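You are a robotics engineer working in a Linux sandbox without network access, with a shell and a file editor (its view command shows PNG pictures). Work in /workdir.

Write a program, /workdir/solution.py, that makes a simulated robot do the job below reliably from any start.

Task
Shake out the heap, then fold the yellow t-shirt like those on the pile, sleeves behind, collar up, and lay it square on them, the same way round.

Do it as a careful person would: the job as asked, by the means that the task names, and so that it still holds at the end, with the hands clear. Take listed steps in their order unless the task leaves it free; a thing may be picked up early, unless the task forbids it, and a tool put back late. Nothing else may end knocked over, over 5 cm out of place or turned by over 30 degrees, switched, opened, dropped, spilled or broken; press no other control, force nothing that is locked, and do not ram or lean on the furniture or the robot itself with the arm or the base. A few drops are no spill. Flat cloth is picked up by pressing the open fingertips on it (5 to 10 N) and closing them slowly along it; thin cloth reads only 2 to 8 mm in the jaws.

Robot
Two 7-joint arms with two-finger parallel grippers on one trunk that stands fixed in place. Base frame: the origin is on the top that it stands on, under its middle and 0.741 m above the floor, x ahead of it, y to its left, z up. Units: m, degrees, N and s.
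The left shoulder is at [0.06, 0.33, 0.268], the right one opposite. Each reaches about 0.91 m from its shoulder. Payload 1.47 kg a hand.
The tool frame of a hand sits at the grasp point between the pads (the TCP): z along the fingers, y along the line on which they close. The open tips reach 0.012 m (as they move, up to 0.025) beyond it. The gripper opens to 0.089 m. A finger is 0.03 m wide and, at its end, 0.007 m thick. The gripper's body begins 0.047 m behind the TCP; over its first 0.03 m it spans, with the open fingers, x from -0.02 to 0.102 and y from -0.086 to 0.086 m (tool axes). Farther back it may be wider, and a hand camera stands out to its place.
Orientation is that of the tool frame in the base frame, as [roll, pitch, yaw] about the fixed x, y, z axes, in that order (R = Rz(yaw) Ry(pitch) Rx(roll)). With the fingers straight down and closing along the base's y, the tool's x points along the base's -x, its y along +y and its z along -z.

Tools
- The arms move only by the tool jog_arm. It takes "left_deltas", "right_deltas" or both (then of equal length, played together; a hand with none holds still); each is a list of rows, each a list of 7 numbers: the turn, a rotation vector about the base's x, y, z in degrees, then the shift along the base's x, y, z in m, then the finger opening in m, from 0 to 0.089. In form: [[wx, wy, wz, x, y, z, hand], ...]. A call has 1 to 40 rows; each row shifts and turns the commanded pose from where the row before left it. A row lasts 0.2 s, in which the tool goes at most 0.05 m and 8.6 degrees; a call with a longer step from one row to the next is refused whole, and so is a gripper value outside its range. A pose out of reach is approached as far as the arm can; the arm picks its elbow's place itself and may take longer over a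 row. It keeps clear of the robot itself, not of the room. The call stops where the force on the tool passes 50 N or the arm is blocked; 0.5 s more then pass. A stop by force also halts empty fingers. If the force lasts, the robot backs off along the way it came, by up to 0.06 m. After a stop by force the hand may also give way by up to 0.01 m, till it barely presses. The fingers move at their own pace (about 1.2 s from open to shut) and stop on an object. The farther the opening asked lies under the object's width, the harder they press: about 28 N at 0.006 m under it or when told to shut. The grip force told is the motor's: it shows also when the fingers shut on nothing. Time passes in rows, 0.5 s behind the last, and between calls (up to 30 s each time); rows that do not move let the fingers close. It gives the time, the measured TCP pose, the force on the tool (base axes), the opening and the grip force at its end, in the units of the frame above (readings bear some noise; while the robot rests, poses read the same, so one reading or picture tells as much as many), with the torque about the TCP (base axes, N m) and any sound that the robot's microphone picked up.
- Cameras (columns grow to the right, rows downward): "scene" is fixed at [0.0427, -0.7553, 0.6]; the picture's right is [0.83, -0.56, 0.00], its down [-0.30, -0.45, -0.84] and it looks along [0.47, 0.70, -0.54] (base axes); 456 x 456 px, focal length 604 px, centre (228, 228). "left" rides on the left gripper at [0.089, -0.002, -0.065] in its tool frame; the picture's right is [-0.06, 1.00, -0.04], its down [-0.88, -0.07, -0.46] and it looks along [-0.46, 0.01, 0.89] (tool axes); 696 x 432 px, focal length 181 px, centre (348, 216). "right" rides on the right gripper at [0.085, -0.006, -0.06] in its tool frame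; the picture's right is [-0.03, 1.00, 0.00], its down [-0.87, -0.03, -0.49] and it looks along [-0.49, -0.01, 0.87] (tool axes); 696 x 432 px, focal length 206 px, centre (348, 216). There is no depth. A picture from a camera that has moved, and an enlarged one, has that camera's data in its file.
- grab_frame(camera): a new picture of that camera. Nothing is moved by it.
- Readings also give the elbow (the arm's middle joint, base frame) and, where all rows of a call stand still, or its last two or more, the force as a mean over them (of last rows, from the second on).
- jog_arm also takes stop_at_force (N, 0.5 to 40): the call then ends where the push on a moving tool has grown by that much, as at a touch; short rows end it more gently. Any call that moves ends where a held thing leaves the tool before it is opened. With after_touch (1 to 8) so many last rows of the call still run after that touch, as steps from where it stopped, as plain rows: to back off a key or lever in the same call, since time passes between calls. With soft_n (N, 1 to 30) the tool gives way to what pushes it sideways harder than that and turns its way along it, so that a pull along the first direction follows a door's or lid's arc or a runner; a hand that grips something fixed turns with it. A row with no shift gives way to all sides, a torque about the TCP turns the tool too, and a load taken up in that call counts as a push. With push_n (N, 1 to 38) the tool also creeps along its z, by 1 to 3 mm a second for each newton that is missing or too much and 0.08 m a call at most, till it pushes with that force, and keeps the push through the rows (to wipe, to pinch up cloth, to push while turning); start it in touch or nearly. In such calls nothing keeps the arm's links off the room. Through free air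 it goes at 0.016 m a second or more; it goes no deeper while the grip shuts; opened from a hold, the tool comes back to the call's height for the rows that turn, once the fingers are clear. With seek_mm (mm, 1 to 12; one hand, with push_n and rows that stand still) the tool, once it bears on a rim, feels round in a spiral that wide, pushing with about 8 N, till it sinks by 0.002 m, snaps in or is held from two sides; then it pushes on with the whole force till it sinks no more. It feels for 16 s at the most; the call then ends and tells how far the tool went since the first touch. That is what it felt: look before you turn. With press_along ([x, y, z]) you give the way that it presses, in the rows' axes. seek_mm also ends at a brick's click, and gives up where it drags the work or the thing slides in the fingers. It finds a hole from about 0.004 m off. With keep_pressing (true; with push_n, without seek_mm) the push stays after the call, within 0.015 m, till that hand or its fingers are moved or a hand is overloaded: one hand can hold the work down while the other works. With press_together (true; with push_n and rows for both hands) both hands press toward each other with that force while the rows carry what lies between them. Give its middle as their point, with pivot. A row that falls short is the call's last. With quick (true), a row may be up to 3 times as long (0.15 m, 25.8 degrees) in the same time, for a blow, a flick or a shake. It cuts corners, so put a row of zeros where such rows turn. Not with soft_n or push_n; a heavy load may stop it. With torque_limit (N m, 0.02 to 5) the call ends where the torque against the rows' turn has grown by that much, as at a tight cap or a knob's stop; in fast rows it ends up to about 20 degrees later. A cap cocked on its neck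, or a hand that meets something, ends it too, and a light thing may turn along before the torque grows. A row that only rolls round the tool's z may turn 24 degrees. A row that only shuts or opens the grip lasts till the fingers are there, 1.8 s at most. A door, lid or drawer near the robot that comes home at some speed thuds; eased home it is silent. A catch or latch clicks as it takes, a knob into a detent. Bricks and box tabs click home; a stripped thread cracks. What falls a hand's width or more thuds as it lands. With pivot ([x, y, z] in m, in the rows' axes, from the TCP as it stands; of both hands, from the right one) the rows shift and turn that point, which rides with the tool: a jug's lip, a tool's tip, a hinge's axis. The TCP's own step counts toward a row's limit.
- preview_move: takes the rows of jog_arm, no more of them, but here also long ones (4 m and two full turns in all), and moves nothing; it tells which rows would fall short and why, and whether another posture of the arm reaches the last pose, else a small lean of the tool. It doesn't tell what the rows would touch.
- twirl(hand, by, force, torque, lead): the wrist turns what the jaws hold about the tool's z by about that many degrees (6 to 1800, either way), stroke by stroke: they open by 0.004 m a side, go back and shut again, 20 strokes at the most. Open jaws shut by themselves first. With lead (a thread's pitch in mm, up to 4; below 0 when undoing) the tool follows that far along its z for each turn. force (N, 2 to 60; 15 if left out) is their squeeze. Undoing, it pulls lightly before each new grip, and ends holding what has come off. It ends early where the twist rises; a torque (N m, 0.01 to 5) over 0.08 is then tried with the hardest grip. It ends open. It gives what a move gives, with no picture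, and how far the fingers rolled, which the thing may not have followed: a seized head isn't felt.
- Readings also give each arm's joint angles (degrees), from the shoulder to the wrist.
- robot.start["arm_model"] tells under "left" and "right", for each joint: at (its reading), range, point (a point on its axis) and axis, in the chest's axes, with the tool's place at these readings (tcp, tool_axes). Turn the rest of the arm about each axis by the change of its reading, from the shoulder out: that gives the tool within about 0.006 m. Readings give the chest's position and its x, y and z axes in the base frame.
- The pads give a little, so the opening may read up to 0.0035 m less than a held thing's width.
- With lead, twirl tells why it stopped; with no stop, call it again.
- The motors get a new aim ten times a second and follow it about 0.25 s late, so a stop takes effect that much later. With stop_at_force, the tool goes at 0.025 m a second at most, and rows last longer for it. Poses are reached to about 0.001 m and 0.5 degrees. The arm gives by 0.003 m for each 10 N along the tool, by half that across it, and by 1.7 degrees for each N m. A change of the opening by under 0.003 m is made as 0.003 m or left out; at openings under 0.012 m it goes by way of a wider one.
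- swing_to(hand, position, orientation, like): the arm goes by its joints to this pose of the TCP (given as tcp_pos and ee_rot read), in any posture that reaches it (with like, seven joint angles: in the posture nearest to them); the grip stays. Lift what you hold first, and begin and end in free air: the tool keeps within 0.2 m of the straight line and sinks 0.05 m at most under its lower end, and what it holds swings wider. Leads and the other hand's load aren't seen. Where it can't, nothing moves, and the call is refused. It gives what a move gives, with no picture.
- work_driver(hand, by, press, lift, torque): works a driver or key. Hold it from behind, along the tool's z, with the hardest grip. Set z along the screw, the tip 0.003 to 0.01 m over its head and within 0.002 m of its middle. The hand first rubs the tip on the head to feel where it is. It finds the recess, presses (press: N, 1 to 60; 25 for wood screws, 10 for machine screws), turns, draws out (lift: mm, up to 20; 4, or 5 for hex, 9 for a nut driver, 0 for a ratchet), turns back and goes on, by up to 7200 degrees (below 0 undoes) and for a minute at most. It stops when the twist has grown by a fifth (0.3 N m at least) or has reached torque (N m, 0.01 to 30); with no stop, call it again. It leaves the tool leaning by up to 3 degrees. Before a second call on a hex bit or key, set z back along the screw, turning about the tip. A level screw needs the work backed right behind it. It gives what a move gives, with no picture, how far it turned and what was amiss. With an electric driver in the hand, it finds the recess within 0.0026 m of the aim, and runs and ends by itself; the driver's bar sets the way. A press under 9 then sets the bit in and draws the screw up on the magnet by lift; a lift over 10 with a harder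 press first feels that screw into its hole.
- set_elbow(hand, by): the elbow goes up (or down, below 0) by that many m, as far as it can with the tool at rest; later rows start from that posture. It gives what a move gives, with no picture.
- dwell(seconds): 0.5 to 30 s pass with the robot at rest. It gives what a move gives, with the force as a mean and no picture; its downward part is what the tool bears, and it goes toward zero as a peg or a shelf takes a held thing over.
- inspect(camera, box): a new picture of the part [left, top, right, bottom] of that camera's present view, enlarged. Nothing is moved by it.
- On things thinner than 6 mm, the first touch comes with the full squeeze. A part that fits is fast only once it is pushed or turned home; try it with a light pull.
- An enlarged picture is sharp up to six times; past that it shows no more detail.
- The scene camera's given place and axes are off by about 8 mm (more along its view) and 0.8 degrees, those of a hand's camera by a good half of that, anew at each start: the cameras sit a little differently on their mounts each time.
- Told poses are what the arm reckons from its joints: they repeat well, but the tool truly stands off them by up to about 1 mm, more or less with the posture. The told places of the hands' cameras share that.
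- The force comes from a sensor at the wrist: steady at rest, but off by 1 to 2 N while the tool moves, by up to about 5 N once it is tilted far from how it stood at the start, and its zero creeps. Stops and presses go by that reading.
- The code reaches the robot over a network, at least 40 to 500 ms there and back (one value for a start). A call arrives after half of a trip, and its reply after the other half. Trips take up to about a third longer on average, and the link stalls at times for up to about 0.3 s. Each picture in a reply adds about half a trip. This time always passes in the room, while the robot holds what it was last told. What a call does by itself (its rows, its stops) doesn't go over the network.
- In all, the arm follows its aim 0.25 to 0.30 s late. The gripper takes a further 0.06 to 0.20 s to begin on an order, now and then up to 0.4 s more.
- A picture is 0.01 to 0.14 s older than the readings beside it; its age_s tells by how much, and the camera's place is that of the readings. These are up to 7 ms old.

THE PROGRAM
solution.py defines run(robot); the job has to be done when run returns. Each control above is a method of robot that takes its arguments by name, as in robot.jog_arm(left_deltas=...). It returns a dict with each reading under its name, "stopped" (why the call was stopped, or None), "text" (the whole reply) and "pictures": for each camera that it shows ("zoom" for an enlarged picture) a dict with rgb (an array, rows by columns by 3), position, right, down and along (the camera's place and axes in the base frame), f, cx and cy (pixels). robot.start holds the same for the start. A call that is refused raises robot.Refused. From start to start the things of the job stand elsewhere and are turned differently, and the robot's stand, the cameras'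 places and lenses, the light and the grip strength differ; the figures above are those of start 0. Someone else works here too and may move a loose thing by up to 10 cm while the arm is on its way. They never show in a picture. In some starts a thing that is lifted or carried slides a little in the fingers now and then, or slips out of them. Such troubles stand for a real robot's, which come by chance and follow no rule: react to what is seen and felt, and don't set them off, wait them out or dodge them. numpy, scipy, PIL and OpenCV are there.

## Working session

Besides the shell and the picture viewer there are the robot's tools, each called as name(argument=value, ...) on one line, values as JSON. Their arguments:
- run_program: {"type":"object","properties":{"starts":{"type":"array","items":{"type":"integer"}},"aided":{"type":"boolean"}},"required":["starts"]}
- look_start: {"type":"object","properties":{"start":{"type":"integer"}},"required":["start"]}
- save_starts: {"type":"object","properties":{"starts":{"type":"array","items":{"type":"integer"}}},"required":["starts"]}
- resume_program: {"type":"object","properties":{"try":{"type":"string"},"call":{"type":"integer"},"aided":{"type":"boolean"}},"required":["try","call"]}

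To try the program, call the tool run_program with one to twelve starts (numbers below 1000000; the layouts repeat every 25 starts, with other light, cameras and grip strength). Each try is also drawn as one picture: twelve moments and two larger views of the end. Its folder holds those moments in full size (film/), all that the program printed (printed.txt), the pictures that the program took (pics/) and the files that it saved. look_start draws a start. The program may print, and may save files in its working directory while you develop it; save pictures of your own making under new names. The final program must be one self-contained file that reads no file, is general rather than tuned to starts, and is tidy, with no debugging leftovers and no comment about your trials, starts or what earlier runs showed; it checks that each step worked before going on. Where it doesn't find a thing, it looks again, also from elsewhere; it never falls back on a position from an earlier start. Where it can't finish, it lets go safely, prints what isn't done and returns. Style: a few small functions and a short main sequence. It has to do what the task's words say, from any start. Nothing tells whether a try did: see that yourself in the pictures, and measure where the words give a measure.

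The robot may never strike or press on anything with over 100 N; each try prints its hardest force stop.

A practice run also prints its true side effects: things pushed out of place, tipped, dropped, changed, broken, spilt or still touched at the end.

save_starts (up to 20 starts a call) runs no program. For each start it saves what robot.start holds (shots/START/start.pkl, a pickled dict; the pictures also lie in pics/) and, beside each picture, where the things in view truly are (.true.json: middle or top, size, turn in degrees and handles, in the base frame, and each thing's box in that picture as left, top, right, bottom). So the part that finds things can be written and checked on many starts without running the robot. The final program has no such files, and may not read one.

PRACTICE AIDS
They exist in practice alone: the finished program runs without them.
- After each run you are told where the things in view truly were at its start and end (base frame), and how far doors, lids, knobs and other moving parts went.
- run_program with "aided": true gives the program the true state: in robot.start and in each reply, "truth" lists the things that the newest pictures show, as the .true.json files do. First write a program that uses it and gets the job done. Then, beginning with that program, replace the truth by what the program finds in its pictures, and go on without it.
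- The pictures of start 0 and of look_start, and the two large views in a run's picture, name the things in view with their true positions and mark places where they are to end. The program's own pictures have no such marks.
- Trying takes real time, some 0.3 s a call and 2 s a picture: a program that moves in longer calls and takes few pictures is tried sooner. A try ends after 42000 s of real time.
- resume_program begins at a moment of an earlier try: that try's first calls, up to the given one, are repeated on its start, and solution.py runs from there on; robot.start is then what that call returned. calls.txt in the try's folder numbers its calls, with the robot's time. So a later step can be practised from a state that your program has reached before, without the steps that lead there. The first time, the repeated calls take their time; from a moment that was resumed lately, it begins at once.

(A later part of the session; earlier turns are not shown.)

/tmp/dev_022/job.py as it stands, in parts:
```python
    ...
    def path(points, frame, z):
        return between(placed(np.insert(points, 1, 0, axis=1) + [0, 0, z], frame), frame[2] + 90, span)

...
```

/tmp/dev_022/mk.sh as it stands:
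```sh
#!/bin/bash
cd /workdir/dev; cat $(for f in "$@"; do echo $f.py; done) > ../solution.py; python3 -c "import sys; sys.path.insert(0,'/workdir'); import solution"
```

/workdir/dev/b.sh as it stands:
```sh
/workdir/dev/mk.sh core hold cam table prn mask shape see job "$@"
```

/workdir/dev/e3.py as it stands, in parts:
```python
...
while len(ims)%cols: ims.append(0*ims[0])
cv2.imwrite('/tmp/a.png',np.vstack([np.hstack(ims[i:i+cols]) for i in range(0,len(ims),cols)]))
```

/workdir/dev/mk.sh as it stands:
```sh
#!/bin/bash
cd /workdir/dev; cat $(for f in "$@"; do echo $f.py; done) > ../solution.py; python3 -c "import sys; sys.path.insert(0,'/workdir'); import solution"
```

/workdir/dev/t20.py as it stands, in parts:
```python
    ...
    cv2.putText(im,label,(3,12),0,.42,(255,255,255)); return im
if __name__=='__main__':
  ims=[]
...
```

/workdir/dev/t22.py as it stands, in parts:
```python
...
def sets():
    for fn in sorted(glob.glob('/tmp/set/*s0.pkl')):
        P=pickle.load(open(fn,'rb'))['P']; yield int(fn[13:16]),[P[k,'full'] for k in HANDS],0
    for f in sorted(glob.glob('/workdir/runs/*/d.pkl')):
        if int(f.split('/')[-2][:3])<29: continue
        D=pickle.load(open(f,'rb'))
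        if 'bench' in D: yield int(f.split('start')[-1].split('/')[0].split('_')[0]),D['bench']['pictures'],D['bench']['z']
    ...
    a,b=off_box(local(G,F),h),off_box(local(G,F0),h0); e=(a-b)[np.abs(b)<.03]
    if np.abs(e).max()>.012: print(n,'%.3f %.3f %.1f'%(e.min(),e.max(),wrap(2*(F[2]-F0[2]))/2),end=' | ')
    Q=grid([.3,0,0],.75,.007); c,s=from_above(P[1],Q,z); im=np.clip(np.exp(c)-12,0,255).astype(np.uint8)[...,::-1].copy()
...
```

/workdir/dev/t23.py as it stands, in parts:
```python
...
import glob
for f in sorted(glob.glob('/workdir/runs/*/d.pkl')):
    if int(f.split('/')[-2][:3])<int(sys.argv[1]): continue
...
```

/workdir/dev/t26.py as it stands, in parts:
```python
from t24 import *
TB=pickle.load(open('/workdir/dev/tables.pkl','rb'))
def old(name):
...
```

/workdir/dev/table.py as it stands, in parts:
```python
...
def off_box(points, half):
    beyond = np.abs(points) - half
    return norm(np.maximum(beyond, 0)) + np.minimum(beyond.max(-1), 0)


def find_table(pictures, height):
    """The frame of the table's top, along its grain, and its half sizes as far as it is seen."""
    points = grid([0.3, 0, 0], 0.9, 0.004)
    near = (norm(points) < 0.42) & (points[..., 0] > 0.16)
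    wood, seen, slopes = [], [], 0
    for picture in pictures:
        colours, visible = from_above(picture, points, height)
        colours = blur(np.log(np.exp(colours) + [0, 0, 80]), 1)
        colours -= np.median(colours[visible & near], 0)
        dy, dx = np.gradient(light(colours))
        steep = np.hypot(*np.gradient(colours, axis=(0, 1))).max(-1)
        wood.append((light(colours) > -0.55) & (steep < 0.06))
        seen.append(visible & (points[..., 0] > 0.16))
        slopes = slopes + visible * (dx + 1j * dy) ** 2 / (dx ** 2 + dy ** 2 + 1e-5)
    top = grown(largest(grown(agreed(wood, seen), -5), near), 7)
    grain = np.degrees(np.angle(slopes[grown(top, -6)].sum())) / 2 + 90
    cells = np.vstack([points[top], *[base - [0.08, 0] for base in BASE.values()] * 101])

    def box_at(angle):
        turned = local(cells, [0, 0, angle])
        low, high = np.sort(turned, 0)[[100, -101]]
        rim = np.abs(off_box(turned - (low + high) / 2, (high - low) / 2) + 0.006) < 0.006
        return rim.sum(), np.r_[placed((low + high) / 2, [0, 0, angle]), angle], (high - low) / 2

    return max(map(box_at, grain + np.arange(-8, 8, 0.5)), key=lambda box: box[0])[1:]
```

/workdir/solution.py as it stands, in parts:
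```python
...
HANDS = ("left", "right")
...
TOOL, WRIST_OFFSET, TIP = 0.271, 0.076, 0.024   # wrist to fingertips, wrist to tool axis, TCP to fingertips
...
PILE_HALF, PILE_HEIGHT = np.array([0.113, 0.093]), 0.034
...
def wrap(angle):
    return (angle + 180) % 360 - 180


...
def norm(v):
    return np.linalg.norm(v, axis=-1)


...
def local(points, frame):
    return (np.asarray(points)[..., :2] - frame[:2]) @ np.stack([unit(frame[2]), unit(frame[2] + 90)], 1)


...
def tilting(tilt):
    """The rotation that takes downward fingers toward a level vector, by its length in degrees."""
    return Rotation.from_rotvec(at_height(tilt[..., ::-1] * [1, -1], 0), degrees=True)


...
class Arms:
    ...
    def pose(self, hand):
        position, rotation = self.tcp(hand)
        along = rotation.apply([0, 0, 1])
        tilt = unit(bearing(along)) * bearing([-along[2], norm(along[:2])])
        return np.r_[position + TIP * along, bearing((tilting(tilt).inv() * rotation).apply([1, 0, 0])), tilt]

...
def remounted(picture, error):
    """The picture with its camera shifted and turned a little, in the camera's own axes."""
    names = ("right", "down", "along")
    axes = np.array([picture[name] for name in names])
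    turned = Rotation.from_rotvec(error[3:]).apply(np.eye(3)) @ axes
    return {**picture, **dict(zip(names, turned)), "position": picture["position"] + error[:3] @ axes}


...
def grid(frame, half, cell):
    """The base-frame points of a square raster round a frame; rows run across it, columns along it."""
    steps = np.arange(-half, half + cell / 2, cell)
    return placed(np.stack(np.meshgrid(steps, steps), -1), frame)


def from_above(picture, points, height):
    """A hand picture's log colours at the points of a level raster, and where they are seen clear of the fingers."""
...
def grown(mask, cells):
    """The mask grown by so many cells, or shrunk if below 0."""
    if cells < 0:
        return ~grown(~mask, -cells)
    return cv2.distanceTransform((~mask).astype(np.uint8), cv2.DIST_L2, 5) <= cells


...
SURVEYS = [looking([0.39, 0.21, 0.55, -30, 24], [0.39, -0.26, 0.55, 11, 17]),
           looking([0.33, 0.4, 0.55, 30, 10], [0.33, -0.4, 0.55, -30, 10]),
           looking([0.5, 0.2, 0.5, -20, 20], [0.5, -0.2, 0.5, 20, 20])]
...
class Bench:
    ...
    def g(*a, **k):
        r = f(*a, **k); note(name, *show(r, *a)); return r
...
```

```bash
cd /workdir; cat runs/054_start732/pics/023_left.json | head -c 600; echo; ls runs/054_start732/pics | grep -E "left|right" | grep png | head -20 | tr '\n' ' '; sed -n 23,48p runs/054_start732/calls.txt | tr '\n' ';'
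```

```text
{"position": [0.2734, 0.2956, 0.2983], "right": [-0.7041, 0.6774, -0.213], "down": [0.6057, 0.7296, 0.3178], "along": [0.3706, 0.0948, -0.924], "f": 185.9, "cx": 348.0, "cy": 216.0, "age_s": 0.035}
000_left.png 000_right.png 002_left.png 003_right.png 010_left.png 011_right.png 016_left.png 017_right.png 023_left.png 024_right.png 030_left.png 031_right.png 037_left.png 038_right.png 043_left.png 044_right.png 056_left.png 057_right.png 095_left.png 096_right.png 23 27.5 s jog_arm;24 29.3 s swing_to;25 29.8 s grab_frame;26 30.5 s grab_frame;27 31.2 s inspect;28 31.9 s inspect;29 35.0 s jog_arm;30 37.0 s swing_to;31 37.5 s grab_frame;32 38.2 s grab_frame;33 39.2 s inspect;34 39.9 s inspect;35 41.5 s jog_arm;36 42.1 s grab_frame;37 42.8 s grab_frame;38 43.6 s inspect;39 44.3 s inspect;40 45.4 s inspect;41 46.1 s inspect;42 47.3 s inspect;43 48.1 s inspect;44 49.4 s inspect;45 50.1 s inspect;46 53.5 s jog_arm;47 54.0 s grab_frame;48 54.7 s grab_frame;
```

```bash
cd /workdir; cat > dev/t34.py <<'E'
# table fits on the first survey pictures of all runs
import sys; sys.path.insert(0,'/workdir')
import os,pickle,glob,json; os.chdir('/tmp')
from solution import *
TB=pickle.load(open('/workdir/dev/tables.pkl','rb'))
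def tcp_of(pose):
    R=tilting(pose[4:])*Rotation.from_euler('xz',[180,pose[3]],degrees=True); return pose[:3]-TIP*R.apply([0,0,1]),R
def load(f):
    p={k:np.array(v) for k,v in json.load(open(f[:-3]+'json')).items()}; p['rgb']=cv2.imread(f)[...,::-1]; return p
def sets():
    done=set()
    for d in sorted(glob.glob('/workdir/runs/*/d.pkl'))[::-1]:
        d=d[:-6]
        if int(d.split('/')[-1][:3])<41 or not d[-3:].isdigit() or d[-8:-3]!='start' or d[-3:] in done: continue
        D=pickle.load(open(d+'/d.pkl','rb')).get('bench')
        if not D: continue
        done.add(d[-3:]); P=[]
        for h,e,q in zip(HANDS,D['errors'],D['pictures']):
            F=sorted(glob.glob(f'{d}/pics/*_{h}.png')); pos=[np.array(json.load(open(f[:-3]+'json'))['position']) for f in F]
            P.append({**remounted(load([f for f,p in zip(F,pos) if norm(p-pos[1])<.01][1]),e),'tcp':tcp_of(SURVEYS[0][h])})
        yield int(d[-3:]),P,D['pile_z']-PILE_HEIGHT
    for fn in sorted(glob.glob('/tmp/set/*s0.pkl')):
        P=pickle.load(open(fn,'rb'))['P']; yield int(fn[13:16]),[P[k,'full'] for k in HANDS],0
def score(n,F,h):
    G=grid([.45,-.15,0],.4,.01).reshape(-1,2); F0,h0=[v for k,v in TB.items() if int(k[4:])%25==n%25][0]
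    a,b=off_box(local(G,F),h),off_box(local(G,F0),h0); e=(a-b)[np.abs(b)<.03]; return e.min(),e.max(),wrap(2*(F[2]-F0[2]))/2
if __name__=='__main__':
    if not os.path.exists('/tmp/tabs.pkl'): pickle.dump(list(sets()),open('/tmp/tabs.pkl','wb'))
    src=open('/workdir/dev/table.py').read().replace('    cells = np.vstack','    DBG.update(locals())\n    cells = np.vstack'); DBG={}; exec(src); ims=[]; g=[]
    for n,P,z in pickle.load(open('/tmp/tabs.pkl','rb')):
        F,h=find_table(P,z); e=score(n,F,h); g.append(score(n,np.r_[0,0,DBG['grain']],h)[2])
        if max(-e[0],e[1])>.012:
            print(n,'%.3f %.3f %.1f'%e,'grain %.1f'%g[-1],end=' | ')
            for p in P:
                Q=DBG['points']; c,s=from_above(p,Q,z); im=np.clip(np.exp(c)-12,0,255).astype(np.uint8)[...,::-1].copy(); im[~s]//=3
                for m,col in ((off_box(local(Q,F),h)<0,(255,0,0)),(DBG['top'],(0,255,0))): im[grown(m,1)&~m]=col
                im=np.ascontiguousarray(np.rot90(im[::-1]))[:300]; cv2.putText(im,str(n),(3,14),0,.5,(255,255,255)); ims.append(im)
    print(len(g),'grain errors',np.sort(np.round(g,1))[[0,1,2,3,-4,-3,-2,-1]]); ims=ims[:12]
    while len(ims)%4: ims.append(0*ims[0])
    if ims: cv2.imwrite('/tmp/a.png',np.vstack([np.hstack(ims[i:i+4]) for i in range(0,len(ims),4)]))
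E
dev/b.sh; python3 dev/t34.py
```

```text
729 -0.008 0.035 -0.4 grain -0.9 | 745 -0.011 0.013 0.9 grain 0.4 | 732 -0.206 -0.016 10.0 grain 2.5 | 719 -0.007 0.018 0.1 grain 3.6 | 712 -0.009 0.014 -0.0 grain 1.0 | 705 -0.005 0.016 0.2 grain 1.7 | 704 -0.007 0.032 -0.2 grain 0.8 | 600 -0.007 0.015 0.3 grain 4.8 | 591 -0.004 0.012 0.3 grain -1.2 | 550 -0.010 0.014 0.7 grain 3.7 | 566 -0.009 0.016 0.6 grain -1.4 | 538 -0.073 0.028 5.7 grain 11.7 | 200 -0.004 0.019 0.2 grain 3.2 | 210 -0.003 0.014 -0.6 grain 2.9 | 212 -0.006 0.016 -0.6 grain 1.9 | 219 -0.004 0.025 -0.7 grain 2.8 | 204 -0.003 0.039 0.2 grain 3.2 | 205 -0.006 0.017 0.4 grain 2.9 | 216 -0.005 0.019 -0.3 grain -1.3 | 220 -0.002 0.016 0.8 grain 0.3 | 204 -0.002 0.039 0.2 grain 3.2 | 219 -0.004 0.022 0.1 grain 4.1 | 244 -0.006 0.024 -1.0 grain 4.0 | 269 -0.003 0.020 -0.3 grain 3.2 | 300 -0.015 0.017 0.9 grain 4.9 | 394 -0.006 0.025 0.1 grain 3.6 | 431 -0.001 0.017 0.2 grain 1.7 | 91 grain errors [-4.6 -2.8 -2.6 -2.2  5.5  7.   7.1 11.7]
```

View /tmp/a.png

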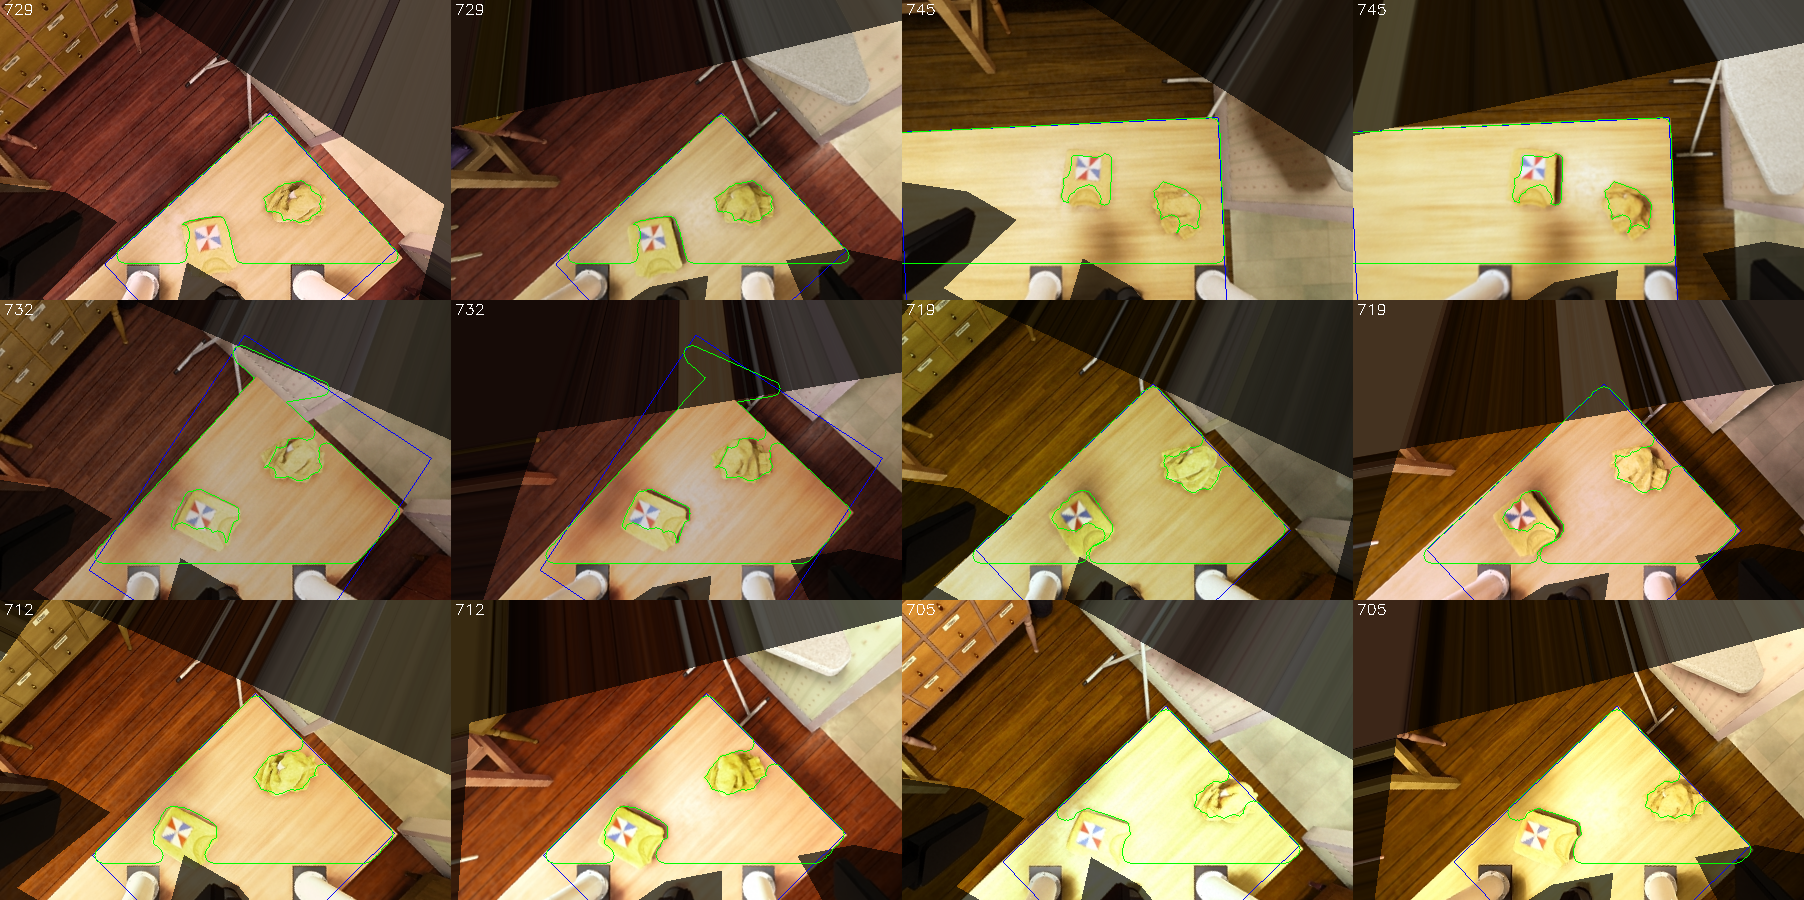

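```bash
cd /workdir; cat dev/b.sh; wc -l solution.py dev/{core,cam,table,prn,mask,shape,see,job}.py; cat dev/table.py; cat dev/t34.py
```

```text
/workdir/dev/mk.sh core hold cam table prn mask shape see job "$@"
  1054 solution.py
   282 dev/core.py
    82 dev/cam.py
    38 dev/table.py
    31 dev/prn.py
    60 dev/mask.py
    66 dev/shape.py
   140 dev/see.py
   355 dev/job.py
  2108 total


def off_robot(points):
    """How far points of the table lie from the feet of the arms and of the trunk."""
    plates = [off_box(points[..., :2] - base, [0.085, 0.068]) for base in BASE.values()]
    return np.min(plates + [norm(points[..., :2]) - 0.06], 0)


def off_box(points, half):
    beyond = np.abs(points) - half
    return norm(np.maximum(beyond, 0)) + np.minimum(beyond.max(-1), 0)


def find_table(pictures, height):
    """The frame of the table's top, along its grain, and its half sizes as far as it is seen."""
    points = grid([0.3, 0, 0], 0.9, 0.004)
    near = (norm(points) < 0.42) & (points[..., 0] > 0.16)
    wood, seen, slopes = [], [], 0
    for picture in pictures:
        colours, visible = from_above(picture, points, height)
        colours = blur(np.log(np.exp(colours) + [0, 0, 80]), 1)
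        colours -= np.median(colours[visible & near], 0)
        dy, dx = np.gradient(light(colours))
        steep = np.hypot(*np.gradient(colours, axis=(0, 1))).max(-1)
        wood.append((light(colours) > -0.55) & (steep < 0.06))
        seen.append(visible & (points[..., 0] > 0.16))
        slopes = slopes + visible * (dx + 1j * dy) ** 2 / (dx ** 2 + dy ** 2 + 1e-5)
    top = grown(largest(grown(agreed(wood, seen), -5), near), 7)
    grain = np.degrees(np.angle(slopes[grown(top, -6)].sum())) / 2 + 90
    cells = np.vstack([points[top], *[base - [0.08, 0] for base in BASE.values()] * 101])

    def box_at(angle):
        turned = local(cells, [0, 0, angle])
        low, high = np.sort(turned, 0)[[100, -101]]
        rim = np.abs(off_box(turned - (low + high) / 2, (high - low) / 2) + 0.006) < 0.006
        return rim.sum(), np.r_[placed((low + high) / 2, [0, 0, angle]), angle], (high - low) / 2

    return max(map(box_at, grain + np.arange(-8, 8, 0.5)), key=lambda box: box[0])[1:]
# table fits on the first survey pictures of all runs
import sys; sys.path.insert(0,'/workdir')
import os,pickle,glob,json; os.chdir('/tmp')
from solution import *
TB=pickle.load(open('/workdir/dev/tables.pkl','rb'))
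def tcp_of(pose):
    R=tilting(pose[4:])*Rotation.from_euler('xz',[180,pose[3]],degrees=True); return pose[:3]-TIP*R.apply([0,0,1]),R
def load(f):
    p={k:np.array(v) for k,v in json.load(open(f[:-3]+'json')).items()}; p['rgb']=cv2.imread(f)[...,::-1]; return p
def sets():
    done=set()
    for d in sorted(glob.glob('/workdir/runs/*/d.pkl'))[::-1]:
        d=d[:-6]
        if int(d.split('/')[-1][:3])<41 or not d[-3:].isdigit() or d[-8:-3]!='start' or d[-3:] in done: continue
        D=pickle.load(open(d+'/d.pkl','rb')).get('bench')
        if not D: continue
        done.add(d[-3:]); P=[]
        for h,e,q in zip(HANDS,D['errors'],D['pictures']):
            F=sorted(glob.glob(f'{d}/pics/*_{h}.png')); pos=[np.array(json.load(open(f[:-3]+'json'))['position']) for f in F]
            P.append({**remounted(load([f for f,p in zip(F,pos) if norm(p-pos[1])<.01][1]),e),'tcp':tcp_of(SURVEYS[0][h])})
        yield int(d[-3:]),P,D['pile_z']-PILE_HEIGHT
    for fn in sorted(glob.glob('/tmp/set/*s0.pkl')):
        P=pickle.load(open(fn,'rb'))['P']; yield int(fn[13:16]),[P[k,'full'] for k in HANDS],0
def score(n,F,h):
    G=grid([.45,-.15,0],.4,.01).reshape(-1,2); F0,h0=[v for k,v in TB.items() if int(k[4:])%25==n%25][0]
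    a,b=off_box(local(G,F),h),off_box(local(G,F0),h0); e=(a-b)[np.abs(b)<.03]; return e.min(),e.max(),wrap(2*(F[2]-F0[2]))/2
if __name__=='__main__':
    if not os.path.exists('/tmp/tabs.pkl'): pickle.dump(list(sets()),open('/tmp/tabs.pkl','wb'))
    src=open('/workdir/dev/table.py').read().replace('    cells = np.vstack','    DBG.update(locals())\n    cells = np.vstack'); DBG={}; exec(src); ims=[]; g=[]
    for n,P,z in pickle.load(open('/tmp/tabs.pkl','rb')):
        F,h=find_table(P,z); e=score(n,F,h); g.append(score(n,np.r_[0,0,DBG['grain']],h)[2])
        if max(-e[0],e[1])>.012:
            print(n,'%.3f %.3f %.1f'%e,'grain %.1f'%g[-1],end=' | ')
            for p in P:
                Q=DBG['points']; c,s=from_above(p,Q,z); im=np.clip(np.exp(c)-12,0,255).astype(np.uint8)[...,::-1].copy(); im[~s]//=3
                for m,col in ((off_box(local(Q,F),h)<0,(255,0,0)),(DBG['top'],(0,255,0))): im[grown(m,1)&~m]=col
                im=np.ascontiguousarray(np.rot90(im[::-1]))[:300]; cv2.putText(im,str(n),(3,14),0,.5,(255,255,255)); ims.append(im)
    print(len(g),'grain errors',np.sort(np.round(g,1))[[0,1,2,3,-4,-3,-2,-1]]); ims=ims[:12]
    while len(ims)%4: ims.append(0*ims[0])
    if ims: cv2.imwrite('/tmp/a.png',np.vstack([np.hstack(ims[i:i+4]) for i in range(0,len(ims),4)]))
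```

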